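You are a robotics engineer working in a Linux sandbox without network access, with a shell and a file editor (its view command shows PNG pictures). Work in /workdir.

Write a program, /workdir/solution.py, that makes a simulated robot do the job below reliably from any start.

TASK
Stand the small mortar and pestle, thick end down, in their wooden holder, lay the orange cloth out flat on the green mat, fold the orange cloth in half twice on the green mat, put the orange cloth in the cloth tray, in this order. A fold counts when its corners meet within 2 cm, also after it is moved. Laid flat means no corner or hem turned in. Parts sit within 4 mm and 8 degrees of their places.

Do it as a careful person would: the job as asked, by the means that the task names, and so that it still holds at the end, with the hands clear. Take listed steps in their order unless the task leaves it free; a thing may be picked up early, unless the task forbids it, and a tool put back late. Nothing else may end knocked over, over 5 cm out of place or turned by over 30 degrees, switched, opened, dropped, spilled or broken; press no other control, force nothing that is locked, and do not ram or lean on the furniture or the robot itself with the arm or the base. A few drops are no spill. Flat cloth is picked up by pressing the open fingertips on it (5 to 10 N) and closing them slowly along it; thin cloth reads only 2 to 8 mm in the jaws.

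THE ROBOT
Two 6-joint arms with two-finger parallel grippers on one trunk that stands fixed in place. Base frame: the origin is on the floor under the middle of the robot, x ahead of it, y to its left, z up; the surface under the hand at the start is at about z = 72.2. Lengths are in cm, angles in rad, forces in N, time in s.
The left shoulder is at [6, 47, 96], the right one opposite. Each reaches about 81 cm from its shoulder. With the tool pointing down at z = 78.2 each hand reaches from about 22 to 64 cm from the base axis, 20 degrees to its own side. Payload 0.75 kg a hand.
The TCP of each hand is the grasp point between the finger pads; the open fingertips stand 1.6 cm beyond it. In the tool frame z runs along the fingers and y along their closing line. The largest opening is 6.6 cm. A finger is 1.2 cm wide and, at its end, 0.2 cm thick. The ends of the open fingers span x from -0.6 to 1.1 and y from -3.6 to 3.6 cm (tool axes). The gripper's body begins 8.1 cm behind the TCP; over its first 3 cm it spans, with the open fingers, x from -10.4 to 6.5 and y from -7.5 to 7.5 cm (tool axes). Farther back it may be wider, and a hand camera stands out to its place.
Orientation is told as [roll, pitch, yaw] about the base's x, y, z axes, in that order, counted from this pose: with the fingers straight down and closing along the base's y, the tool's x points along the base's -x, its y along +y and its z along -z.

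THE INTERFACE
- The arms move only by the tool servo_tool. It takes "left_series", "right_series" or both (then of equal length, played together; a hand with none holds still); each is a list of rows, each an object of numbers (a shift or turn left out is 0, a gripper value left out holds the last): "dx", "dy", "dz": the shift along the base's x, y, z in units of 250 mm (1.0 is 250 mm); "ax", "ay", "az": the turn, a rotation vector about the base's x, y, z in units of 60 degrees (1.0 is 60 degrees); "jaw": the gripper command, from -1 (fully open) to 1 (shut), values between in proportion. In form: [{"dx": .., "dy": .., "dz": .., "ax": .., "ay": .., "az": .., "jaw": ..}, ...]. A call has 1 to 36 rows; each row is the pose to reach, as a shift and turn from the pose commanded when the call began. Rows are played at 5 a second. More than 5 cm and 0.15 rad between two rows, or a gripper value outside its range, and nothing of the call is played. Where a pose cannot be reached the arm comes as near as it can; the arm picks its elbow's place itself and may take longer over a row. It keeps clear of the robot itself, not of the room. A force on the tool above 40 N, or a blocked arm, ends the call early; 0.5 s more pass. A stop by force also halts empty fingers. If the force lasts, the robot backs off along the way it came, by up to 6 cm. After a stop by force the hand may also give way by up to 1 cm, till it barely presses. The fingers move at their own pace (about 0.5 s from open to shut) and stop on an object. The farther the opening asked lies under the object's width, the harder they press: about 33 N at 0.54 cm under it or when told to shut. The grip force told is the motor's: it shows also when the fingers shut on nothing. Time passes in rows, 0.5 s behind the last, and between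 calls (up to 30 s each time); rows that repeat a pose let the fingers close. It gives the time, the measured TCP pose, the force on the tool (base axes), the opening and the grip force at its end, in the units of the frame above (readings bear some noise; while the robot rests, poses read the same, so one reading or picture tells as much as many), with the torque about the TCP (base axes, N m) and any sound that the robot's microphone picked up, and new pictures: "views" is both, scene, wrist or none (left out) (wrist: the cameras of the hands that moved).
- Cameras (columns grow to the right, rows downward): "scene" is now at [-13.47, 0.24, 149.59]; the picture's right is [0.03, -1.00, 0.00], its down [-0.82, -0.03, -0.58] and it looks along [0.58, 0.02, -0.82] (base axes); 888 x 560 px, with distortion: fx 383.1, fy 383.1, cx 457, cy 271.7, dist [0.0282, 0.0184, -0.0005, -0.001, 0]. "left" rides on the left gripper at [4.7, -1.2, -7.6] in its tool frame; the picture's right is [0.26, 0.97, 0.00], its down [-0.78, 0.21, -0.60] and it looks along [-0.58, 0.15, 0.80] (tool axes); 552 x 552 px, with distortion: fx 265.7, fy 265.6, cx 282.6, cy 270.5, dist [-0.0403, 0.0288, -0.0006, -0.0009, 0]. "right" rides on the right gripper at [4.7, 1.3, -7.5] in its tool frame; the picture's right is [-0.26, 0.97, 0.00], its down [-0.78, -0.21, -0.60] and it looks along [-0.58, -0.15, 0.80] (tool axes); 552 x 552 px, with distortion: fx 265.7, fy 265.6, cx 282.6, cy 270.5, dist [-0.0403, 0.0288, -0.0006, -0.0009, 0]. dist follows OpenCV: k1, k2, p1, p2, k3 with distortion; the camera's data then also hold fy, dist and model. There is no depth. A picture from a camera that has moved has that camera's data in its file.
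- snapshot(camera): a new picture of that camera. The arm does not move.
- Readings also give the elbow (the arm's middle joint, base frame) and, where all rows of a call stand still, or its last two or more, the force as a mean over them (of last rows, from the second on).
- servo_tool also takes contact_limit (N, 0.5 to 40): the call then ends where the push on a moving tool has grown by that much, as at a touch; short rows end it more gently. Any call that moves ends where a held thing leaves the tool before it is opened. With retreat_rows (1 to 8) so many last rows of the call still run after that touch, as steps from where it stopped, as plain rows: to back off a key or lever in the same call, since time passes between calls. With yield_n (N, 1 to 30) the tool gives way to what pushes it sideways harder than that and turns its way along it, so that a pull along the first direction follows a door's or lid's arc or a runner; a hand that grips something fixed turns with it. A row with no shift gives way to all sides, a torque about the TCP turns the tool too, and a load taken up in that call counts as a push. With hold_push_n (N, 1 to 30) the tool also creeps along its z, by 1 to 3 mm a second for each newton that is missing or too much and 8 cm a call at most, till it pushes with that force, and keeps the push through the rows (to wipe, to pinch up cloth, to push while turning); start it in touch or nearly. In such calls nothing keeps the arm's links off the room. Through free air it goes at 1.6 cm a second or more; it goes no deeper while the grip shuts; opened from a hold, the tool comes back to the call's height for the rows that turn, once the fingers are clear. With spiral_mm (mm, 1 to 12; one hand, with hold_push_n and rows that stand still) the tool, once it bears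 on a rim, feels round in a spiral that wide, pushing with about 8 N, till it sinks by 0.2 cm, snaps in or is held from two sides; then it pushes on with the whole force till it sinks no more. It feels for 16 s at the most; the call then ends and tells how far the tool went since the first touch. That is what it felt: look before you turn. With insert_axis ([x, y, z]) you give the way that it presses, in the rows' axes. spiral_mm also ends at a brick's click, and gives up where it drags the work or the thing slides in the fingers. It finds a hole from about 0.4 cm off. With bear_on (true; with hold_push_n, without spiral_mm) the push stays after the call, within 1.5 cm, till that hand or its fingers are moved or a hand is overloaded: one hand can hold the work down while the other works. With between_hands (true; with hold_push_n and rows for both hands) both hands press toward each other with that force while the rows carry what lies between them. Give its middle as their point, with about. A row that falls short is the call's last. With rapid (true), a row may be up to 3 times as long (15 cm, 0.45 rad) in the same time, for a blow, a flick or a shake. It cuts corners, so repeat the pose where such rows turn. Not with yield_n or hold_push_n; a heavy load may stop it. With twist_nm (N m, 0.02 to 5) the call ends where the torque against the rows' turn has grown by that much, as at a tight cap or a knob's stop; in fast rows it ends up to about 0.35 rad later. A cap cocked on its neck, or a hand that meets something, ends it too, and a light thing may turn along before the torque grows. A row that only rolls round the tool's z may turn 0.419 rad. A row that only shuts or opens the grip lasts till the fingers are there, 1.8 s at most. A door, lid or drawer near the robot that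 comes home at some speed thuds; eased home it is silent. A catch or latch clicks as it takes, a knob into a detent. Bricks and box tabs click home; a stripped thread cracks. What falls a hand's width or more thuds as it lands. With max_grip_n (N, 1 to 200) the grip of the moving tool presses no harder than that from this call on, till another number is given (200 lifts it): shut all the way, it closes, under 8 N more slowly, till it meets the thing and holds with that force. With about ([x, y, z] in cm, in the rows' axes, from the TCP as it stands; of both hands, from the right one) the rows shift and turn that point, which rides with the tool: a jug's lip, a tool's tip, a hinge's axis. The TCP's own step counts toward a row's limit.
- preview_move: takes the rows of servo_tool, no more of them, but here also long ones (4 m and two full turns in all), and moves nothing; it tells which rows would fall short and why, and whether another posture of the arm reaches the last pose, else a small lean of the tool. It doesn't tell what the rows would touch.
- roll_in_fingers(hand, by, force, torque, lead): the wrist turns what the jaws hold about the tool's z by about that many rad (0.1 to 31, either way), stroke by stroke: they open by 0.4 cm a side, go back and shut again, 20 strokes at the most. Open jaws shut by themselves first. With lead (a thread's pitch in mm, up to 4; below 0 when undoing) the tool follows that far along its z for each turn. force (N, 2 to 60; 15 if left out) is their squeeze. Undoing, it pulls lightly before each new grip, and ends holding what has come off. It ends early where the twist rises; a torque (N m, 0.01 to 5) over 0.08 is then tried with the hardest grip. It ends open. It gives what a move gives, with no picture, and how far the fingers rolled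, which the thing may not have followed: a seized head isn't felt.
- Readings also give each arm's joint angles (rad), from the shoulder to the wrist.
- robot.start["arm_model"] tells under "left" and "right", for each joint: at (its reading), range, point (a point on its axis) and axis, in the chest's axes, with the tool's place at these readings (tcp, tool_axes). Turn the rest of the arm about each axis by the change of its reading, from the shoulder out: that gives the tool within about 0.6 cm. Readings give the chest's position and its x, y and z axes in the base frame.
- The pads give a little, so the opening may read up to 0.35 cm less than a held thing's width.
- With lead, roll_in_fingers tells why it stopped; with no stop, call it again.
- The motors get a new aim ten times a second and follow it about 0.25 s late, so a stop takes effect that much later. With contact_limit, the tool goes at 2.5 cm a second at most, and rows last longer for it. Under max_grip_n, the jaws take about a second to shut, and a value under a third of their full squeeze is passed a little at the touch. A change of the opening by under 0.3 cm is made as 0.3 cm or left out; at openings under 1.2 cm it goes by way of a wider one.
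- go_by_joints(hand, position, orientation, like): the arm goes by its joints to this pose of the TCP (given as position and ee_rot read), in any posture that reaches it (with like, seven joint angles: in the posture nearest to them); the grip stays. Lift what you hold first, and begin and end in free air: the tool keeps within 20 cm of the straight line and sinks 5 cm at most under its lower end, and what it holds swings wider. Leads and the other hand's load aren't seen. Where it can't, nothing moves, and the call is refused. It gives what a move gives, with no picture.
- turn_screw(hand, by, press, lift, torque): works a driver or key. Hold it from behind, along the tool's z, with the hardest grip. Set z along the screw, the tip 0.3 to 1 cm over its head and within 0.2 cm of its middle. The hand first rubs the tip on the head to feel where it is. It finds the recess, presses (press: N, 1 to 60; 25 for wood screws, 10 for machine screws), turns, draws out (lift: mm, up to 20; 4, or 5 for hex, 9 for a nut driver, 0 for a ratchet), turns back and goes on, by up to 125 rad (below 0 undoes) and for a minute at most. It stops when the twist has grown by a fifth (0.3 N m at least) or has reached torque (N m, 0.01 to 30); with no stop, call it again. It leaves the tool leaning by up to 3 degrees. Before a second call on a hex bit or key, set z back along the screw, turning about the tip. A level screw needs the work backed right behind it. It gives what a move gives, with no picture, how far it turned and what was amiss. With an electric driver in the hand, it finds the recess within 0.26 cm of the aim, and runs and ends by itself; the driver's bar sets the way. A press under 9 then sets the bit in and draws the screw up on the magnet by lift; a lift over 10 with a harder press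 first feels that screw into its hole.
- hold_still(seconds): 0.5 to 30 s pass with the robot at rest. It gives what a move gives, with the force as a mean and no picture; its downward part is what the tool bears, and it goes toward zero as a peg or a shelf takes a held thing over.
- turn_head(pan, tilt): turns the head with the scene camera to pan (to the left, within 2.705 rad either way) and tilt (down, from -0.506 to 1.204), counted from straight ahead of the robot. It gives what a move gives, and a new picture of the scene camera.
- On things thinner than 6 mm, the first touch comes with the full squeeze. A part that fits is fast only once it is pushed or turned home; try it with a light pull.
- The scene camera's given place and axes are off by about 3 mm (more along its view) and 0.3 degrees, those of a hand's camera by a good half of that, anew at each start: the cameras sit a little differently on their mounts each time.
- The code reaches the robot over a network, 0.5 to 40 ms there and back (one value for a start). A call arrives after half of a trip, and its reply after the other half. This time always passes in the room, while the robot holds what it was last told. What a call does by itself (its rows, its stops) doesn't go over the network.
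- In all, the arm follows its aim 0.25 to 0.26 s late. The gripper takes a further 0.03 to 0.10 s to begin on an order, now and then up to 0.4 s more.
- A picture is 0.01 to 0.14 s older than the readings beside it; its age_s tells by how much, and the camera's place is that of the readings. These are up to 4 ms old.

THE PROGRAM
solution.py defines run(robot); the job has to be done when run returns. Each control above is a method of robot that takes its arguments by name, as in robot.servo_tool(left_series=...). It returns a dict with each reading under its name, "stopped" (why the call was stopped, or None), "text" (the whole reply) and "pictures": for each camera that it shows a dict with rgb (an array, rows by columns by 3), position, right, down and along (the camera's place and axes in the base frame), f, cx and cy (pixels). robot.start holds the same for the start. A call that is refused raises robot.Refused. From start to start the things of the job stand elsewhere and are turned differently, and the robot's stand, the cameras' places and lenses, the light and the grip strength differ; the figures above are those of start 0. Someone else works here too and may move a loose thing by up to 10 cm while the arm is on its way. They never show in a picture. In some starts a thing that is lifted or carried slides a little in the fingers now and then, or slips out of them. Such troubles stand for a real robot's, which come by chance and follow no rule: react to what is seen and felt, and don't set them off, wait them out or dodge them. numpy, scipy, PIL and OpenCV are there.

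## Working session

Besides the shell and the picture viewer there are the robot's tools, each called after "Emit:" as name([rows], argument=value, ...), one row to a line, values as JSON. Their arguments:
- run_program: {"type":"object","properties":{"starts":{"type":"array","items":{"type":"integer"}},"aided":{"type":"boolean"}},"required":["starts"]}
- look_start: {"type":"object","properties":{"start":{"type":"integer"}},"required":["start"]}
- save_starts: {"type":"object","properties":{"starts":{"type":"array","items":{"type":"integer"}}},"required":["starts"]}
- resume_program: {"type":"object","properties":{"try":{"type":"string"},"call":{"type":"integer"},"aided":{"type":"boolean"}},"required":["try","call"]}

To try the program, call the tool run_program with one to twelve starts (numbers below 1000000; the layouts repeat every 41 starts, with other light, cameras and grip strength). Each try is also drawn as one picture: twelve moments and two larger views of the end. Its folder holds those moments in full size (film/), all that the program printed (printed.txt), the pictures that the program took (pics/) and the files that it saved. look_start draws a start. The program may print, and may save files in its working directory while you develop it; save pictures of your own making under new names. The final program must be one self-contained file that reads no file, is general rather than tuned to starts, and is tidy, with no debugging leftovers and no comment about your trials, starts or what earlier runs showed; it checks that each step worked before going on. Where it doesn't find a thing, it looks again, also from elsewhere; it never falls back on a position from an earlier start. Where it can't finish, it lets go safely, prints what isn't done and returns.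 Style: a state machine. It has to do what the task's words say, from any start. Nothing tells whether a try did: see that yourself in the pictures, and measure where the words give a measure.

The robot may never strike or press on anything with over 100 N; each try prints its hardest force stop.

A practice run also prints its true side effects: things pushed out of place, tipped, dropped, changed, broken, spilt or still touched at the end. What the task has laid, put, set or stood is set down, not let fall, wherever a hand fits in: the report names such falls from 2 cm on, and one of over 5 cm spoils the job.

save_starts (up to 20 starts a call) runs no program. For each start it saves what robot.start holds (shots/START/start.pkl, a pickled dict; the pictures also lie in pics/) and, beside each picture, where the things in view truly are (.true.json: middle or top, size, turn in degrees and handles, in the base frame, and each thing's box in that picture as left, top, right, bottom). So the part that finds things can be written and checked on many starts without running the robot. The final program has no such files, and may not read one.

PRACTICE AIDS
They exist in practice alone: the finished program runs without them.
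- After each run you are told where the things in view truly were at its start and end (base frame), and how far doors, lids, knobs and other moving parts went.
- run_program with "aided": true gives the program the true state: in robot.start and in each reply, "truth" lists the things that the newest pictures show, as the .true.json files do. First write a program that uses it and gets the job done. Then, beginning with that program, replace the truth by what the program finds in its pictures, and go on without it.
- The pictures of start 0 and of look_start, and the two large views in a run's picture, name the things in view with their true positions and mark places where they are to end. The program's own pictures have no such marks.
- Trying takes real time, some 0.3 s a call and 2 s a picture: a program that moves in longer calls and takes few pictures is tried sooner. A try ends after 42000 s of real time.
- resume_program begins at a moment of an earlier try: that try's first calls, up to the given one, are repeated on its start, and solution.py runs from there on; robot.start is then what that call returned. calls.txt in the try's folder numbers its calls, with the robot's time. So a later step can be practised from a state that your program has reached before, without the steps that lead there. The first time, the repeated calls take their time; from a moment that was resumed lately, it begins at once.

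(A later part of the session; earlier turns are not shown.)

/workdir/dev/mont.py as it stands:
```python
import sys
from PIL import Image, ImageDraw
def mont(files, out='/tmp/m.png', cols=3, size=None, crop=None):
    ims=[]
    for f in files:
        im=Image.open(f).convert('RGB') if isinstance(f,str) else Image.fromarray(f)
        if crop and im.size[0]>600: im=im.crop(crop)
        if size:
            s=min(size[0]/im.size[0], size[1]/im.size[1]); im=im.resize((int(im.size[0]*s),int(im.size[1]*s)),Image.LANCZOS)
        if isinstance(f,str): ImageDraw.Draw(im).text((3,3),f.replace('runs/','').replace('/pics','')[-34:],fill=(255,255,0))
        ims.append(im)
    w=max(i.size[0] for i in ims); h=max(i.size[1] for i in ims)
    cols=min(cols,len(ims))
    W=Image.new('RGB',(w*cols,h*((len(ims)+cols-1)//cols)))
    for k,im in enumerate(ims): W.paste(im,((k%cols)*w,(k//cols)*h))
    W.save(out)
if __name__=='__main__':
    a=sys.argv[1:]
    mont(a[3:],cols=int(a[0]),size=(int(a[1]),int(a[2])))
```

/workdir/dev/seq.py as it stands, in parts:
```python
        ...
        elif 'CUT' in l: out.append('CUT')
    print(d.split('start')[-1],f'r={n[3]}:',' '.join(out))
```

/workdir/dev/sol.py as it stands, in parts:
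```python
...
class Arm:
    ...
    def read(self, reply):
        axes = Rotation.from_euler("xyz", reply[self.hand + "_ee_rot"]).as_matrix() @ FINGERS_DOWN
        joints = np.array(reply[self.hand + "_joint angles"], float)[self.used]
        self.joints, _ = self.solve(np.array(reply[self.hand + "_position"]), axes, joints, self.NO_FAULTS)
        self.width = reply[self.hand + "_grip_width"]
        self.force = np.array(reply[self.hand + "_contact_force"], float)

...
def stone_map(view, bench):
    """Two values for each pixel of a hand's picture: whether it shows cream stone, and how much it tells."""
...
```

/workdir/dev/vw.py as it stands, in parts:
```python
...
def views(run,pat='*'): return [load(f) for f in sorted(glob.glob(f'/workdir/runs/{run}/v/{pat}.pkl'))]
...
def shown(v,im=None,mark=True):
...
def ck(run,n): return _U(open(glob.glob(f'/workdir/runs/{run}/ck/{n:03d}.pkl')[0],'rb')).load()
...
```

Emit:
run_program(starts=[217,218,219,220,221,222,223,224,225,226,227,228], aided=true)

```text
start 217: the program ran to its end; ended at 4057 s after 3674 calls; force stops 0; side effects: none; picture: runs/098_start217/film.png
truly, at the start (base frame, cm): small cream mortar middle [22.4, 29.6, 73.7], turned -96.0 degrees; small cream pestle middle [24.2, 36.1, 75.5], turned -118.0 degrees; orange cloth middle [38.6, 37.3, 73.8], its own corners [[44.8, 34.3, 72.4], [36.8, 30.4, 72.1], [47.1, 38.0, 73.1], [42.5, 49.9, 72.2]], 25% lying open; green mat top [36.5, 3.0, 72.2], turned -90.0 degrees; cloth tray top [40.0, -29.5, 72.4], turned -90.0 degrees; cloth tray middle [40.0, -29.5, 73.2], turned -90.0 degrees; wooden mortar holder middle [23.0, -28.5, 73.7], turned -90.0 degrees; leaflet middle [71.1, 6.0, 85.3], turned 90.0 degrees
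truly, at the end (base frame, cm): small cream pestle middle [24.2, 36.1, 75.5], turned -118.0 degrees; orange cloth middle [38.6, 37.3, 73.8], its own corners [[44.8, 34.3, 72.4], [36.8, 30.4, 72.1], [47.1, 38.0, 73.1], [42.5, 49.9, 72.2]], 25% lying open; green mat top [36.5, 3.0, 72.2], turned -90.0 degrees; cloth tray top [40.0, -29.5, 72.4], turned -90.0 degrees; wooden mortar holder middle [23.0, -28.5, 73.7], turned -90.0 degrees; cloth tray middle [40.0, -29.5, 73.2], turned -90.0 degrees

start 218: the program ran to its end; ended at 2020 s after 2535 calls; force stops 0; side effects: none; picture: runs/098_start218/film.png
truly, at the start (base frame, cm): small cream mortar middle [28.1, 38.0, 73.7], turned -101.0 degrees; small cream pestle middle [28.9, 46.3, 75.5], turned 32.0 degrees; orange cloth middle [46.5, 43.6, 74.1], its own corners [[53.2, 41.7, 72.1], [46.2, 34.4, 72.1], [47.3, 39.5, 78.2], [44.9, 57.1, 72.1]], 23% lying open; green mat top [41.5, 8.0, 72.2], turned -90.0 degrees; cloth tray top [45.0, -24.5, 72.4], turned -90.0 degrees; wooden mortar holder middle [28.0, -23.5, 73.7], turned -90.0 degrees; cloth tray middle [45.0, -24.5, 73.2], turned -90.0 degrees
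truly, at the end (base frame, cm): small cream mortar middle [28.3, -19.3, 74.5], turned -100.0 degrees; small cream pestle middle [28.1, -28.3, 76.3], turned 31.0 degrees; orange cloth middle [45.9, -24.8, 72.8], its own corners [[38.0, -17.2, 72.5], [38.0, -17.6, 72.7], [38.9, -17.2, 73.1], [38.6, -17.9, 73.0]], 26% lying open; green mat top [41.5, 8.0, 72.2], turned -90.0 degrees; cloth tray top [45.0, -24.5, 72.4], turned -90.0 degrees; wooden mortar holder middle [28.1, -23.4, 73.7], turned -91.0 degrees; cloth tray middle [45.0, -24.5, 73.2], turned -90.0 degrees

start 219: the program ran to its end; ended at 2223 s after 2429 calls; force stops 0; side effects: none; picture: runs/098_start219/film.png
truly, at the start (base frame, cm): small cream mortar middle [25.1, 22.6, 73.7], turned -112.0 degrees; small cream pestle middle [26.8, 36.7, 75.5], turned 151.0 degrees; orange cloth middle [39.9, 27.1, 74.1], its own corners [[46.4, 26.9, 72.1], [46.1, 20.7, 72.1], [32.7, 24.3, 72.1], [40.7, 40.9, 72.2]], 23% lying open; green mat top [36.5, -7.0, 72.2], turned -90.0 degrees; cloth tray top [40.0, -39.5, 72.4], turned -90.0 degrees; wooden mortar holder middle [23.0, -38.5, 73.7], turned -90.0 degrees
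truly, at the end (base frame, cm): small cream mortar middle [23.0, -34.3, 74.5], turned -114.0 degrees; small cream pestle middle [23.1, -43.2, 76.3], turned 179.0 degrees; orange cloth middle [40.3, -39.6, 72.8], its own corners [[33.2, -31.2, 72.5], [33.0, -32.8, 73.0], [33.4, -31.7, 73.0], [33.2, -31.6, 72.9]], 26% lying open; green mat top [36.5, -7.0, 72.2], turned -90.0 degrees; cloth tray top [40.0, -39.5, 72.4], turned -90.0 degrees; wooden mortar holder middle [23.0, -38.5, 73.7], turned -91.0 degrees; cloth tray middle [40.0, -39.5, 73.2], turned -90.0 degrees

start 220: the program ran to its end; ended at 2048 s after 2647 calls; force stops 0; side effects: none; picture: runs/098_start220/film.png
truly, at the start (base frame, cm): small cream mortar middle [32.1, 30.8, 73.7], turned -106.0 degrees; small cream pestle middle [32.1, 43.8, 75.5], turned -51.0 degrees; orange cloth middle [45.2, 36.4, 74.3], its own corners [[51.0, 33.8, 72.1], [41.7, 29.6, 72.1], [41.5, 34.0, 79.6], [49.8, 49.9, 72.1]], 22% lying open; green mat top [41.5, 3.0, 72.2], turned -90.0 degrees; cloth tray top [45.0, -29.5, 72.4], turned -90.0 degrees; wooden mortar holder middle [28.0, -28.5, 73.7], turned -90.0 degrees; cloth tray middle [45.0, -29.5, 73.2], turned -90.0 degrees
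truly, at the end (base frame, cm): small cream mortar middle [28.2, -24.1, 74.5], turned -113.0 degrees; small cream pestle middle [28.1, -33.0, 76.3], turned -56.0 degrees; orange cloth middle [46.2, -30.2, 72.8], its own corners [[38.6, -23.9, 74.0], [38.4, -22.4, 72.5], [38.6, -22.9, 73.0], [39.0, -22.9, 74.3]], 26% lying open; green mat top [41.5, 3.0, 72.2], turned -90.0 degrees; cloth tray top [45.0, -29.5, 72.4], turned -90.0 degrees; wooden mortar holder middle [28.1, -28.2, 73.7], turned -91.0 degrees; cloth tray middle [45.0, -29.5, 73.2], turned -90.0 degrees

start 221: the program ran to its end; ended at 1780 s after 921 calls; force stops 2, the hardest at 45 N; side effects: none; picture: runs/098_start221/film.png
truly, at the start (base frame, cm): small cream mortar middle [24.8, 31.3, 73.7], turned -21.0 degrees; small cream pestle middle [26.2, 41.0, 75.5], turned 66.0 degrees; orange cloth middle [40.8, 33.9, 74.3], its own corners [[47.3, 31.9, 72.1], [40.1, 25.5, 72.1], [39.6, 29.5, 78.6], [41.8, 47.0, 72.2]], 22% lying open; green mat top [36.5, -2.0, 72.2], turned -90.0 degrees; cloth tray top [40.0, -34.5, 72.4], turned -90.0 degrees; leaflet middle [71.1, 1.0, 85.3], turned 90.0 degrees; cloth tray middle [40.0, -34.5, 73.2], turned -90.0 degrees; wooden mortar holder middle [23.0, -33.5, 73.7], turned -90.0 degrees
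truly, at the end (base frame, cm): small cream mortar middle [23.3, -29.4, 74.5], turned -26.0 degrees; small cream pestle middle [23.2, -38.4, 76.3], turned 90.0 degrees; orange cloth middle [48.9, 0.6, 72.7], its own corners [[52.9, 21.6, 72.7], [52.1, -1.5, 73.9], [53.4, -15.6, 72.3], [29.6, 1.2, 72.3]], 75% lying open; green mat top [36.5, -2.0, 72.2], turned -90.0 degrees; cloth tray top [40.0, -34.5, 72.4], turned -90.0 degrees; wooden mortar holder middle [23.2, -33.6, 73.7], turned -91.0 degrees; cloth tray middle [40.0, -34.5, 73.2], turned -90.0 degrees

start 222: the program ran to its end; ended at 1661 s after 852 calls; force stops 0; side effects: none; picture: runs/098_start222/film.png
truly, at the start (base frame, cm): small cream mortar middle [29.1, 37.8, 73.7], turned -100.0 degrees; small cream pestle middle [25.2, 54.1, 75.5], turned -85.0 degrees; orange cloth middle [40.6, 41.1, 74.1], its own corners [[46.8, 39.7, 73.5], [39.7, 32.9, 72.1], [35.5, 37.2, 75.1], [46.0, 52.9, 72.1]], 20% lying open; green mat top [41.5, 8.0, 72.2], turned -90.0 degrees; cloth tray top [45.0, -24.5, 72.4], turned -90.0 degrees; wooden mortar holder middle [28.0, -23.5, 73.7], turned -90.0 degrees; cloth tray middle [45.0, -24.5, 73.2], turned -90.0 degrees
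truly, at the end (base frame, cm): small cream mortar middle [28.1, -19.3, 74.5], turned -89.0 degrees; small cream pestle middle [28.2, -28.3, 76.3], turned -89.0 degrees; orange cloth middle [37.8, 5.7, 73.1], its own corners [[36.9, -6.8, 73.1], [34.9, -7.9, 72.3], [34.7, 20.2, 72.5], [37.2, 18.2, 72.3]], 38% lying open; green mat top [41.5, 8.0, 72.2], turned -90.0 degrees; cloth tray top [45.0, -24.6, 72.4], turned -90.0 degrees; wooden mortar holder middle [28.1, -23.6, 73.7], turned -90.0 degrees; cloth tray middle [45.0, -24.6, 73.2], turned -90.0 degrees

start 223: the program ran to its end; ended at 1991 s after 1742 calls; force stops 0; side effects: none; picture: runs/098_start223/film.png
truly, at the start (base frame, cm): small cream mortar middle [25.4, 37.5, 73.7], turned -101.0 degrees; small cream pestle middle [34.4, 40.6, 75.5], turned -80.0 degrees; orange cloth middle [45.5, 44.4, 74.1], its own corners [[50.1, 38.9, 72.1], [41.6, 37.5, 72.1], [41.4, 41.5, 75.8], [53.2, 55.1, 72.1]], 20% lying open; green mat top [41.5, 8.0, 72.2], turned -90.0 degrees; cloth tray top [45.0, -24.5, 72.4], turned -90.0 degrees; wooden mortar holder middle [28.0, -23.5, 73.7], turned -90.0 degrees; cloth tray middle [45.0, -24.5, 73.2], turned -90.0 degrees
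truly, at the end (base frame, cm): small cream mortar middle [28.0, -19.1, 74.5], turned -101.0 degrees; small cream pestle middle [28.1, -28.0, 76.3], turned -81.0 degrees; orange cloth middle [45.5, -25.2, 72.8], its own corners [[37.3, -18.7, 73.7], [37.3, -18.2, 72.6], [37.8, -18.4, 72.7], [37.5, -18.2, 72.5]], 26% lying open; green mat top [41.5, 8.0, 72.2], turned -90.0 degrees; cloth tray top [45.0, -24.5, 72.4], turned -90.0 degrees; wooden mortar holder middle [28.1, -23.2, 73.7], turned -90.0 degrees; cloth tray middle [45.0, -24.5, 73.2], turned -90.0 degrees

start 224: the program ran to its end; ended at 2087 s after 2439 calls; force stops 0; side effects: none; picture: runs/098_start224/film.png
truly, at the start (base frame, cm): small cream mortar middle [31.7, 38.6, 73.7], turned -101.0 degrees; small cream pestle middle [24.6, 43.0, 75.5], turned 28.0 degrees; orange cloth middle [49.9, 42.3, 74.0], its own corners [[54.8, 37.2, 72.1], [45.3, 35.6, 72.1], [49.2, 44.4, 76.5], [55.6, 54.3, 72.1]], 24% lying open; green mat top [41.5, 8.0, 72.2], turned -90.0 degrees; cloth tray top [45.0, -24.5, 72.4], turned -90.0 degrees; wooden mortar holder middle [28.0, -23.5, 73.7], turned -90.0 degrees; cloth tray middle [45.0, -24.5, 73.2], turned -90.0 degrees
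truly, at the end (base frame, cm): small cream mortar middle [28.1, -19.2, 74.5], turned -101.0 degrees; small cream pestle middle [28.0, -28.2, 76.3], turned 16.0 degrees; orange cloth middle [45.7, -25.1, 72.8], its own corners [[37.7, -17.3, 72.5], [37.6, -17.6, 72.6], [38.7, -17.6, 72.8], [38.3, -18.2, 73.1]], 25% lying open; green mat top [41.5, 8.0, 72.2], turned -90.0 degrees; cloth tray top [45.0, -24.5, 72.4], turned -90.0 degrees; wooden mortar holder middle [28.0, -23.4, 73.7], turned -91.0 degrees; cloth tray middle [45.0, -24.5, 73.2], turned -90.0 degrees

start 225: the program ran to its end; ended at 1709 s after 900 calls; force stops 0; side effects: none; picture: runs/098_start225/film.png
truly, at the start (base frame, cm): small cream mortar middle [24.1, 23.9, 73.7], turned -65.0 degrees; small cream pestle middle [27.2, 35.9, 75.5], turned 177.0 degrees; orange cloth middle [41.9, 26.8, 74.2], its own corners [[48.6, 24.5, 72.1], [41.2, 18.8, 72.1], [41.8, 22.3, 78.5], [40.5, 40.5, 72.1]], 23% lying open; green mat top [36.5, -7.0, 72.2], turned -90.0 degrees; cloth tray top [40.0, -39.5, 72.4], turned -90.0 degrees; leaflet middle [71.1, -4.0, 85.3], turned 90.0 degrees; cloth tray middle [40.0, -39.5, 73.2], turned -90.0 degrees; wooden mortar holder middle [23.0, -38.5, 73.7], turned -90.0 degrees
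truly, at the end (base frame, cm): small cream mortar middle [22.7, -34.4, 74.5], turned -83.0 degrees; small cream pestle middle [22.8, -43.6, 76.3], turned 179.0 degrees; orange cloth middle [34.8, 5.2, 73.7], its own corners [[38.8, -7.9, 72.3], [46.7, 5.8, 72.3], [34.4, 6.3, 76.0], [30.6, -3.7, 72.8]], 31% lying open; green mat top [36.5, -7.0, 72.2], turned -90.0 degrees; cloth tray top [40.0, -39.5, 72.4], turned -90.0 degrees; wooden mortar holder middle [22.7, -38.7, 73.7], turned -89.0 degrees; cloth tray middle [40.0, -39.5, 73.2], turned -90.0 degrees

start 226: the program ran to its end; ended at 4044 s after 3427 calls; force stops 0; side effects: none; picture: runs/098_start226/film.png
truly, at the start (base frame, cm): small cream mortar middle [32.0, 36.7, 73.7], turned -96.0 degrees; small cream pestle middle [23.7, 37.1, 75.5], turned -73.0 degrees; orange cloth middle [48.7, 45.0, 74.2], its own corners [[55.9, 42.3, 72.3], [49.0, 36.3, 72.1], [49.4, 40.2, 80.1], [50.8, 58.2, 72.1]], 23% lying open; green mat top [41.5, 8.0, 72.2], turned -90.0 degrees; cloth tray top [45.0, -24.5, 72.4], turned -90.0 degrees; wooden mortar holder middle [28.0, -23.5, 73.7], turned -90.0 degrees; cloth tray middle [45.0, -24.5, 73.2], turned -90.0 degrees
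truly, at the end (base frame, cm): small cream mortar middle [32.0, 36.7, 73.7], turned -96.0 degrees; small cream pestle middle [23.7, 37.1, 75.5], turned -73.0 degrees; orange cloth middle [48.7, 45.0, 74.2], its own corners [[55.9, 42.3, 72.3], [49.0, 36.3, 72.1], [49.4, 40.2, 80.1], [50.8, 58.2, 72.1]], 23% lying open; green mat top [41.5, 8.0, 72.2], turned -90.0 degrees; cloth tray top [45.0, -24.5, 72.4], turned -90.0 degrees; wooden mortar holder middle [28.0, -23.5, 73.7], turned -90.0 degrees; cloth tray middle [45.0, -24.5, 73.2], turned -90.0 degrees

start 227: the program ran to its end; ended at 2082 s after 2667 calls; force stops 0; side effects: none; picture: runs/098_start227/film.png
truly, at the start (base frame, cm): small cream mortar middle [27.4, 37.4, 73.7], turned -82.0 degrees; small cream pestle middle [31.6, 47.9, 75.5], turned 177.0 degrees; orange cloth middle [47.9, 44.7, 74.2], its own corners [[54.5, 42.7, 72.1], [48.3, 34.3, 72.1], [47.2, 45.9, 79.7], [47.5, 57.7, 72.1]], 23% lying open; green mat top [41.5, 8.0, 72.2], turned -90.0 degrees; cloth tray top [45.0, -24.5, 72.4], turned -90.0 degrees; wooden mortar holder middle [28.0, -23.5, 73.7], turned -90.0 degrees; cloth tray middle [45.0, -24.5, 73.2], turned -90.0 degrees
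truly, at the end (base frame, cm): small cream mortar middle [28.0, -19.3, 74.5], turned -84.0 degrees; small cream pestle middle [27.9, -28.3, 76.3], turned 180.0 degrees; orange cloth middle [45.1, -26.3, 72.8], its own corners [[39.4, -19.5, 73.0], [38.2, -19.5, 72.9], [35.8, -19.5, 72.5], [36.2, -19.4, 73.3]], 28% lying open; green mat top [41.5, 8.0, 72.2], turned -90.0 degrees; cloth tray top [45.0, -24.5, 72.4], turned -90.0 degrees; wooden mortar holder middle [27.9, -23.5, 73.7], turned -90.0 degrees; cloth tray middle [45.0, -24.5, 73.2], turned -90.0 degrees

start 228: the program ran to its end; ended at 1603 s after 832 calls; force stops 0; side effects: none; picture: runs/098_start228/film.png
truly, at the start (base frame, cm): small cream mortar middle [23.4, 31.2, 73.7], turned -99.0 degrees; small cream pestle middle [24.2, 42.8, 75.5], turned 47.0 degrees; orange cloth middle [39.4, 36.1, 74.1], its own corners [[46.3, 33.0, 72.1], [38.9, 25.6, 72.1], [33.5, 34.7, 74.4], [41.8, 49.3, 72.1]], 20% lying open; green mat top [36.5, 3.0, 72.2], turned -90.0 degrees; cloth tray top [40.0, -29.5, 72.4], turned -90.0 degrees; wooden mortar holder middle [23.0, -28.5, 73.7], turned -90.0 degrees; cloth tray middle [40.0, -29.5, 73.2], turned -90.0 degrees
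truly, at the end (base frame, cm): small cream mortar middle [23.1, -24.5, 74.5], turned -117.0 degrees; small cream pestle middle [23.0, -33.5, 76.3], turned 49.0 degrees; orange cloth middle [47.5, 12.2, 73.5], its own corners [[46.7, 28.0, 72.1], [39.4, 11.7, 73.1], [48.9, -8.5, 72.3], [53.0, 11.4, 72.3]], 38% lying open; green mat top [36.5, 3.0, 72.2], turned -90.0 degrees; cloth tray top [40.0, -29.5, 72.4], turned -90.0 degrees; wooden mortar holder middle [23.1, -28.7, 73.7], turned -91.0 degrees; cloth tray middle [40.0, -29.5, 73.2], turned -90.0 degrees
```

```bash
cd /workdir; python3 dev/seq.py '098*' | cut -c1-900
```

```text
217 r=5414: sv r !the mortar is not where it was! sv !the mortar is not in sight! sv !the mortar is not in sight! sv !the mortar is not in sight! sv r !no hand can take the mortar where it is! sv !the mortar is not in sight! sv !the mortar is not in sight! sv !the mortar is not in sight! sv !the mortar is not in sight! sv !the mortar is not in sight! sv r !no hand can take the mortar where it is! sv r !no hand can take the mortar where it is! sv !the mortar is not in sight! sv !the mortar is not in sight! sv !the mortar is not in sight! sv !the mortar is not in sight! sv !the mortar is not in sight! sv !the mortar is not in sight! sv !the mortar is not in sight! sv r !no hand can take the mortar where it is! sv !the mortar is not in sight! sv !the mortar is not in sight! sv !the mortar is not in sight! sv !the mortar is not in sight! sv !the mortar is not in sight! sv r !no hand can take
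218 r=4500: sv r !the mortar is not where it was! sv r s r s 23 D 47 S 50 S 54 S 93 M@262 96 M@278 98 F1@294 [0.2/1.0] [0.9/1.0] F2@330 [0.8/1.3] [1.7/1.3] T@392 =1.1 H end 26 D !no tip of the cloth is within reach! 26 D !no tip of the cloth is within reach! D !no tip of the cloth is within reach! D !no tip of the cloth is within reach! D !no tip of the cloth is within reach! D !no tip of the cloth is within reach! D !no tip of the cloth is within reach! D !no tip of the cloth is within reach! D !no tip of the cloth is within reach! D !no tip of the cloth is within reach! D !no tip of the cloth is within reach! D !no tip of the cloth is within reach! D !no tip of the cloth is within reach! D !no tip of the cloth is within reach! D !no tip of the cloth is within reach! D !no tip of the cloth is within reach! D !no tip of the cloth is within reach! D !no tip of the cloth is within reach! D
219 r=4893: sv r s r !the pestle slipped out of the fingers! sv r !the pestle slipped out of the fingers! sv r s 23 D 38 S D 46 S 32 S 41 S 45 S 79 S S 96 M@389 97 F1@408 [0.5/0.9] [1.0/0.9] F2@450 [1.4/1.4] [1.6/1.4] T@518 =1.7 H end 26 D !no tip of the cloth is within reach! 26 D !no tip of the cloth is within reach! D !no tip of the cloth is within reach! D !no tip of the cloth is within reach! D !no tip of the cloth is within reach! D !no tip of the cloth is within reach! D !no tip of the cloth is within reach! D !no tip of the cloth is within reach! D !no tip of the cloth is within reach! D !no tip of the cloth is within reach! D !no tip of the cloth is within reach! D !no tip of the cloth is within reach! D !no tip of the cloth is within reach! D !no tip of the cloth is within reach! D !no tip of the cloth is within reach! D !no tip of the cloth is within reach! D !no tip of the cl
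220 r=4500: sv r s !the mortar is not where it was! sv s r s 22 D 39 S 43 S 75 S S 96 M@272 99 F1@286 [1.0/0.7] [0.7/0.7] F2@322 [1.4/2.0] [1.3/2.0] T@387 =2.1 H end 26 D !no tip of the cloth is within reach! 26 D !no tip of the cloth is within reach! D !no tip of the cloth is within reach! D !no tip of the cloth is within reach! D !no tip of the cloth is within reach! D !no tip of the cloth is within reach! D !no tip of the cloth is within reach! D !no tip of the cloth is within reach! D !no tip of the cloth is within reach! D !no tip of the cloth is within reach! D !no tip of the cloth is within reach! D !no tip of the cloth is within reach! D !no tip of the cloth is within reach! D !no tip of the cloth is within reach! D !no tip of the cloth is within reach! D !no tip of the cloth is within reach! D !no tip of the cloth is within reach! D !no tip of the cloth is within reach! D !no ti
221 r=5429: sv r s !the mortar slipped out of the fingers! sv s !the mortar slipped out of the fingers! sv s r s 22 D 36 S 39 S 46 S 62 S 68 S S 86 S S D 41 S 18 S D 38 S 53 S 72 S 87 M@427 90 S 93 M@485 94 M@511 93 S S 94 M@555 92 S S 87 M@587 !the left hand cannot reach [54.6  6.3 72.6! 87 M@593 !the left hand cannot reach [54.5  6.3 72.6! D 38 S 58 S 78 S S 99 M@663 98 M@678 98 S S S 93 M@714 97 M@726 97 M@740 98 S S !the cloth is not where it was! 98 M@780 99 M@795 99 D 60 S 66 S 90 M@863 92 S !the cloth is not where it was! D 42 S 75 S CUT
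222 r=5477: sv r s !the mortar slipped out of the fingers! sv s r s 20 D 33 S D 30 S 78 S S 80 S S 46 D 49 S 31 S 39 S 41 S 43 D 31 S D 36 S 49 S 97 M@425 98 M@441 97 S S 94 M@477 98 S S 84 M@507 93 M@571 92 S 98 M@607 98 F1@614 [1.1/1.5] [1.8/1.5] S 42 S 42 S 95 M@699 98 F1@716 [1.1/0.6] [1.0/0.6] F2@758 [2.3/2.3] [2.4/2.3] D 37 S 38 S CUT
223 r=5402: sv r s r s 20 D 32 S 47 S 66 S 78 S S 79 S S 96 M@278 96 F1@284 [0.7/0.5] [1.1/0.5] F2@321 [2.6/2.4] [4.9/2.4] D 67 S S 68 S S 97 M@439 99 F1@446 [2.3/1.8] [1.4/1.8] S 53 S 76 S 95 M@529 94 S 96 M@559 98 F1@575 [1.2/1.4] [0.3/1.4] F2@615 [0.8/1.3] [1.5/1.3] T@683 =1.3 H end 26 D !no tip of the cloth is within reach! 26 D !no tip of the cloth is within reach! D !no tip of the cloth is within reach! D !no tip of the cloth is within reach! D !no tip of the cloth is within reach! D !no tip of the cloth is within reach! D !no tip of the cloth is within reach! D !no tip of the cloth is within reach! D !no tip of the cloth is within reach! D !no tip of the cloth is within reach! D !no tip of the cloth is within reach! D !no tip of the cloth is within reach! D !no tip of the cloth is within reach! D !no tip of the cloth is within reach! D !no tip of the cloth is within reach! D !no t
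224 r=4500: sv r s r s 24 D 45 S 50 S 49 S 57 S 96 F1@264 [1.0/1.1] [1.1/1.1] F2@306 [1.0/0.8] [1.8/0.8] T@376 =1.2 H end 25 D !no tip of the cloth is within reach! 25 D !no tip of the cloth is within reach! D !no tip of the cloth is within reach! D !no tip of the cloth is within reach! D !no tip of the cloth is within reach! D !no tip of the cloth is within reach! D !no tip of the cloth is within reach! D !no tip of the cloth is within reach! D !no tip of the cloth is within reach! D !no tip of the cloth is within reach! D !no tip of the cloth is within reach! D !no tip of the cloth is within reach! D !no tip of the cloth is within reach! D !no tip of the cloth is within reach! D !no tip of the cloth is within reach! D !no tip of the cloth is within reach! D !no tip of the cloth is within reach! D !no tip of the cloth is within reach! D !no tip of the cloth is within reach! D !no tip of
225 r=5417: sv r s r s 23 D 48 S 46 S 76 S S S D 32 S 25 S 50 S 97 M@297 98 F1@315 [2.2/1.9] [1.1/1.9] S 96 M@371 100 M@385 99 S S 98 M@421 97 S S 98 F1@458 [3.2/1.3] [0.8/1.3] S 92 M@514 92 S S S 93 M@565 98 F1@584 [0.9/1.7] [1.2/1.7] F2@626 [4.0/4.0] [2.1/4.0] D 28 S D 32 S D 37 S 70 S 82 S 77 S S 93 M@799 94 F1@817 [0.7/1.0] [1.0/1.0] F2@859 !the cloth slipped out of the fingers! 31 S CUT
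226 r=5460: sv r !the mortar is not where it was! sv r !the mortar is not where it was! sv !the mortar is not in sight! sv !the mortar is not in sight! sv !the mortar is not in sight! sv !the mortar is not in sight! sv !the mortar is not in sight! sv !the mortar is not in sight! sv !the mortar is not in sight! sv !the mortar is not in sight! sv !the mortar is not in sight! sv !the mortar is not in sight! sv !the mortar is not in sight! sv !the mortar is not in sight! sv !the mortar is not in sight! sv !the mortar is not in sight! sv !the mortar is not in sight! sv !the mortar is not in sight! sv r !the mortar is not where it was! sv !the mortar is not in sight! sv !the mortar is not in sight! sv !the mortar is not in sight! sv !the mortar is not in sight! sv !the mortar is not in sight! sv !the mortar is not in sight! sv !the mortar is not in sight! sv !the mortar is not in sight! sv !th
227 r=4500: sv r s r s 23 D 39 S D 37 S 90 M@219 98 S S 97 F1@263 [0.6/1.1] [0.6/1.1] F2@306 [1.5/3.7] [1.8/3.7] T@370 =3.6 H end 28 D !no tip of the cloth is within reach! 28 D !no tip of the cloth is within reach! D !no tip of the cloth is within reach! D !no tip of the cloth is within reach! D !no tip of the cloth is within reach! D !no tip of the cloth is within reach! D !no tip of the cloth is within reach! D !no tip of the cloth is within reach! D !no tip of the cloth is within reach! D !no tip of the cloth is within reach! D !no tip of the cloth is within reach! D !no tip of the cloth is within reach! D !no tip of the cloth is within reach! D !no tip of the cloth is within reach! D !no tip of the cloth is within reach! D !no tip of the cloth is within reach! D !no tip of the cloth is within reach! D !no tip of the cloth is within reach! D !no tip of the cloth is within reach! D !n
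228 r=5411: sv r s !the mortar slipped out of the fingers! sv s r s 20 D 37 S 46 S 97 M@252 97 F1@274 [0.6/1.3] [0.9/1.3] F2@316 [3.8/4.4] [4.6/4.4] D 64 S 68 S S 81 S S 88 M@446 97 M@471 97 S S S 99 M@498 97 F1@516 [0.8/1.4] [1.8/1.4] S 51 S 35 S 98 F1@610 [1.4/0.9] [0.7/0.9] F2@652 !one layer of the cloth was left behind! 44 S 29 S 34 S 45 S 29 D 47 S 77 S 76 S S 79 D 38 S CUT
```

```bash
cd /workdir; python3 - <<'E'
import re
s=open('dev/seq.py').read()
s=s.replace("    print(d.split('start')[-1],f'r={n[3]}:',' '.join(out))","    print(d.split('start')[-1],f'r={n[3]}:',re.sub(r'( \\w+ ![^!]*!)\\1+',r'\\1..',' '.join(out))[:700])")
open('dev/seq.py','w').write(s)
E
for s in 217 226; do grep -v seek_piece runs/098_start$s/log.txt | sed -n 5,22p | cut -c1-260; echo; done
```

```text
[31 t=37 r=54] LOOK 221 [[17.66, 17.43, 11.47, 21.34], [-4.76, 0.18, -4.37, -0.81]] ([[44.8, 34.3, 72.4], [36.8, 30.4, 72.1], [47.1, 38.0, 73.1], [42.5, 49.9, 72.2]], 0.25, 77.6)
[31 t=37 r=54] checkpoint find_piece
[35 t=42 r=60]   spot_pieces ['', '']  [23.28, 40.05] 0.42 -> {'mortar': [[22.15, 29.76, 72.0], [0.0, 0.0, 1.0]], 'pestle': [[23.99, 36.18, 72.0], [0.0, 0.0, 1.0]]} [([22.4, 29.6, 73.7], 0), ([24.2, 36.1, 75.5], 0), ([23.0, -28.5, 73.7], 0)]
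[39 t=46 r=66]   spot_pieces ['', '']  [23.99, 36.18] 0.42 -> {'mortar': [[22.2, 29.7, 72.0], [0.0, 0.0, 1.0]], 'pestle': [[23.94, 36.16, 72.0], [0.0, 0.0, 1.0]]} [([22.4, 29.6, 73.7], 0), ([24.2, 36.1, 75.5], 0), ([23.0, -28.5, 73.7], 0)]
[43 t=50 r=74]   spot_pieces ['', '']  [22.2, 29.7] 0.42 -> {'mortar': [[22.17, 29.73, 72.0], [0.0, 0.0, 1.0]], 'pestle': [[23.99, 36.2, 72.0], [0.0, 0.0, 1.0]]} [([22.4, 29.6, 73.7], 0), ([24.2, 36.1, 75.5], 0), ([23.0, -28.5, 73.7], 0)]
[43 t=50 r=74] checkpoint relay_piece
[44 t=50 r=75] TEXT left hand would fall short: row 2 (row 2: the arm would meet the robot's body; short by 3.4 cm and 0.0 rad; another posture of the arm reaches the last pose)
[45 t=50 r=75] TEXT every row is in reach
[45 t=50 r=75]   plan_transfer   left mortar [[22.17, 29.73, 72.0], [0.0, 0.0, 1.0]] [[28.0, 0.0, 72.2], [0.0, 0.0, 1.0]] -> [[21.91, 29.93, 73.91, -0.66, -0.36, 0.28], [27.68, 0.09, 74.11, -0.26, -0.43, 0.12]] 
[47 t=54 r=78]   lastlook 0.07 [-0.78, 0.58, 0.0] [([18.6, 31.4, 73.7], 0), ([24.2, 36.1, 75.5], 0), ([23.0, -28.5, 73.7], 0)]
[47 t=54 r=78]   find_circle  [22.17, 29.73, 72.0] 1.0 [2.28, 3.3] -> [0.1, [21.65, 30.17]] [([18.6, 31.4, 73.7], 0), ([24.2, 36.1, 75.5], 0), ([23.0, -28.5, 73.7], 0)]
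[47 t=54 r=78]   bowl_near [''] [22.17, 29.73, 72.0] -> None 
[47 t=54 r=78]   still_there   mortar [22.17, 29.73, 72.0] [0.0, 0.0, 1.0] -> False 
[47 t=54 r=78] TROUBLE Trouble the mortar is not where it was @ relay_piece take_piece pick_up
[48 t=54 r=79] checkpoint recover
[51 t=59 r=84] checkpoint survey
[52 t=59 r=85]   find_holder   -> [[22.72, -28.65], 1.56] [([18.6, 31.4, 73.7], 0), ([24.2, 36.1, 75.5], 0), ([23.0, -28.5, 73.7], 0)]
[53 t=59 r=87]   find_tray   -> [[39.03, -29.45], -0.08] 

[31 t=36 r=52] LOOK 220 [[14.27, 18.67, 14.61, 16.76], [-1.76, -0.17, -1.81, -0.44]] ([[55.9, 42.3, 72.3], [49.0, 36.3, 72.1], [49.4, 40.2, 80.1], [50.8, 58.2, 72.1]], 0.23, 80.1)
[31 t=36 r=52] checkpoint find_piece
[35 t=41 r=57]   find_circle  [32.15, 36.62, 72.0] 1.0 [2.28, 3.3] -> [0.68, [31.35, 36.98]] [([32.0, 36.7, 73.7], 0), ([23.7, 37.1, 75.5], 0), ([28.0, -23.5, 73.7], 0)]
[35 t=41 r=57]   find_circle  [32.15, 36.62, 72.0] 1.0 [2.28, 3.3] -> [0.42, [31.35, 36.82]] [([32.0, 36.7, 73.7], 0), ([23.7, 37.1, 75.5], 0), ([28.0, -23.5, 73.7], 0)]
[35 t=41 r=57]   bowl_near ['', ''] [32.15, 36.62, 72.0] -> None 
[35 t=41 r=58]   spot_pieces ['', '']  [27.77, 45.17] 0.42 -> {'pestle': [[30.46, 38.68, 77.99], [0.42, -0.52, -0.74]]} [([32.0, 36.7, 73.7], 0), ([23.7, 37.1, 75.5], 0), ([28.0, -23.5, 73.7], 0)]
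[39 t=46 r=64]   find_circle  [32.15, 37.04, 72.0] 1.0 [2.28, 3.3] -> [0.68, [31.31, 36.88]] [([32.0, 36.7, 73.7], 0), ([23.7, 37.1, 75.5], 0), ([28.0, -23.5, 73.7], 0)]
[39 t=46 r=64]   find_circle  [32.15, 37.04, 72.0] 1.0 [2.28, 3.3] -> [0.7, [31.31, 37.0]] [([32.0, 36.7, 73.7], 0), ([23.7, 37.1, 75.5], 0), ([28.0, -23.5, 73.7], 0)]
[39 t=46 r=64]   bowl_near ['', ''] [32.15, 37.04, 72.0] -> None 
[39 t=46 r=65]   spot_pieces ['', '']  [31.94, 36.85] 0.42 -> {'pestle': [[44.18, 42.35, 73.0], [0.37, -0.93, 0.0]]} [([32.0, 36.7, 73.7], 0), ([23.7, 37.1, 75.5], 0), ([28.0, -23.5, 73.7], 0)]
[43 t=51 r=72]   find_circle  [50.12, 57.43, 72.0] 1.0 [2.28, 3.3] -> [0.14, [50.0, 57.47]] [([32.0, 36.7, 73.7], 0), ([23.7, 37.1, 75.5], 0), ([28.0, -23.5, 73.7], 0)]
[43 t=51 r=72]   find_circle  [50.12, 57.43, 72.0] 1.0 [2.28, 3.3] -> [0.03, [49.12, 57.43]] [([32.0, 36.7, 73.7], 0), ([23.7, 37.1, 75.5], 0), ([28.0, -23.5, 73.7], 0)]
[43 t=51 r=72]   bowl_near ['', ''] [50.12, 57.43, 72.0] -> None 
[43 t=51 r=73]   spot_pieces ['', '']  [45.48, 39.1] 0.42 -> {'pestle': [[49.66, 55.66, 72.63], [-0.17, 0.86, -0.48]]} [([32.0, 36.7, 73.7], 0), ([23.7, 37.1, 75.5], 0), ([28.0, -23.5, 73.7], 0)]
[47 t=56 r=79]   find_circle  [51.55, 49.05, 72.0] 1.0 [2.28, 3.3] -> [0.32, [51.75, 49.21]] [([32.0, 36.7, 73.7], 0), ([23.7, 37.1, 75.5], 0), ([28.0, -23.5, 73.7], 0)]
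[47 t=56 r=79]   find_circle  [51.55, 49.05, 72.0] 1.0 [2.28, 3.3] -> [0.07, [50.71, 49.65]] [([32.0, 36.7, 73.7], 0), ([23.7, 37.1, 75.5], 0), ([28.0, -23.5, 73.7], 0)]
[47 t=56 r=79]   bowl_near ['', ''] [51.55, 49.05, 72.0] -> None 
[47 t=56 r=81]   spot_pieces ['', '']  [39.77, 45.17] 0.42 -> {} [([32.0, 36.7, 73.7], 0), ([23.7, 37.1, 75.5], 0), ([28.0, -23.5, 73.7], 0)]
```

```bash
cd /workdir/dev && cat > p10.py <<'E'
from vw import *
ims=[]
for a in sys.argv[1:]:
  run,pat=a.split(':'); job,_=ck(run,31)
  for v in views(run,pat):
    print(v.name,v.cast)
    ims+=[shown(v)]
    if v.tool is not None:
        s=stone_map(v,job.bench); ims+=[np.dstack([s[...,0]*255,s[...,0]*255,s[...,1]*100]).astype(np.uint8)]
mont(ims,cols=4,size=(450,450))
E
ls ../runs/098_start217/v | sed -n 20,30p | tr '\n' ' '; python3 p10.py '098_start226:03[79]*' '098_start217:047*' '098_start217:058*'
```

```text
039_left.pkl 041_left.pkl 043_left.pkl 047_left.pkl 048_scene.pkl 052_scene.pkl 053_scene.pkl 054_scene.pkl 056_left.pkl 058_left.pkl 060_left.pkl 098_s226 037_left 0.04958897829055786
098_s226 039_left 0.04958897829055786
098_s217 047_left 0.061087287962436676
098_s217 058_left 0.061087287962436676
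```

View /tmp/m.png

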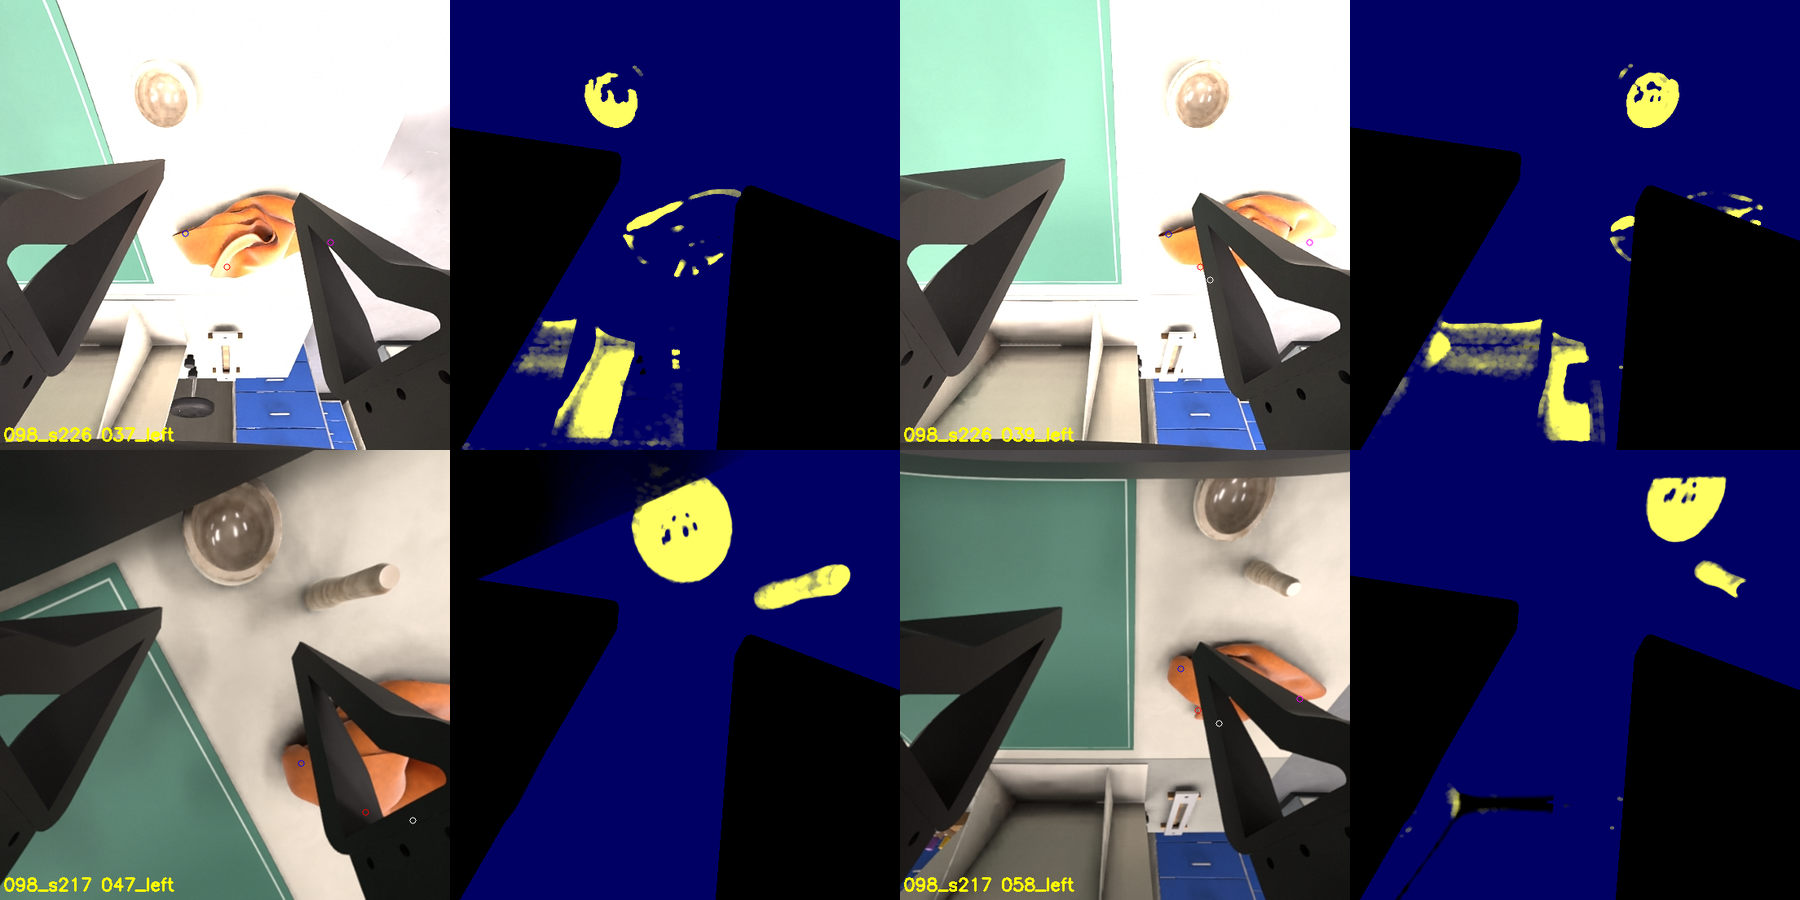

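```bash
cd /workdir; grep -B12 -m1 "no hand can" runs/098_start217/log.txt | grep -v seek_piece | cut -c1-220; cd dev; python3 p10.py '098_start226:03[35]*' '098_start226:031*'  '098_start226:00[5-9]*' 
```

```text
[510 t=572 r=802]   spot_pieces ['', '']  [23.28, 15.05] 0.3 -> {'mortar': [[18.45, 31.47, 72.0], [0.0, 0.0, 1.0]], 'pestle': [[23.55, 34.13, 75.26], [0.22, 0.91, -0.36]]} [([18.6, 31.4, 73.7], 0), ([24.2, 36.1, 75.5], 0
[514 t=577 r=808]   find_circle  [18.44, 31.44, 72.0] 1.0 [2.28, 3.3] -> [0.42, [18.48, 31.44]] [([18.6, 31.4, 73.7], 0), ([24.2, 36.1, 75.5], 0), ([23.0, -28.5, 73.7], 0)]
[514 t=577 r=808]   find_circle  [18.44, 31.44, 72.0] 1.0 [2.28, 3.3] -> [0.42, [18.44, 31.48]] [([18.6, 31.4, 73.7], 0), ([24.2, 36.1, 75.5], 0), ([23.0, -28.5, 73.7], 0)]
[514 t=577 r=808]   bowl_near ['', ''] [18.44, 31.44, 72.0] -> None 
[514 t=577 r=809]   spot_pieces ['', '']  [18.45, 31.47] 0.3 -> {'mortar': [[18.44, 31.44, 72.0], [0.0, 0.0, 1.0]], 'pestle': [[24.02, 36.2, 72.0], [0.0, 0.0, 1.0]]} [([18.6, 31.4, 73.7], 0), ([24.2, 36.1, 75.5], 0), ([2
[514 t=577 r=809] checkpoint relay_piece
[514 t=577 r=809]   plan_transfer   left mortar [[18.44, 31.44, 72.0], [0.0, 0.0, 1.0]] [[28.0, 0.0, 72.2], [0.0, 0.0, 1.0]] -> None 
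[515 t=579 r=811]   plan_transfer   right mortar [[18.44, 31.44, 72.0], [0.0, 0.0, 1.0]] [[28.0, 0.0, 72.2], [0.0, 0.0, 1.0]] -> None 
[515 t=579 r=811] TROUBLE Trouble no hand can take the mortar where it is @ relay_piece
098_s226 033_left 0.04958897829055786
098_s226 035_left 0.04958897829055786
098_s226 031_scene 0.0
098_s226 006_left 0.0
098_s226 007_right 0.0
```

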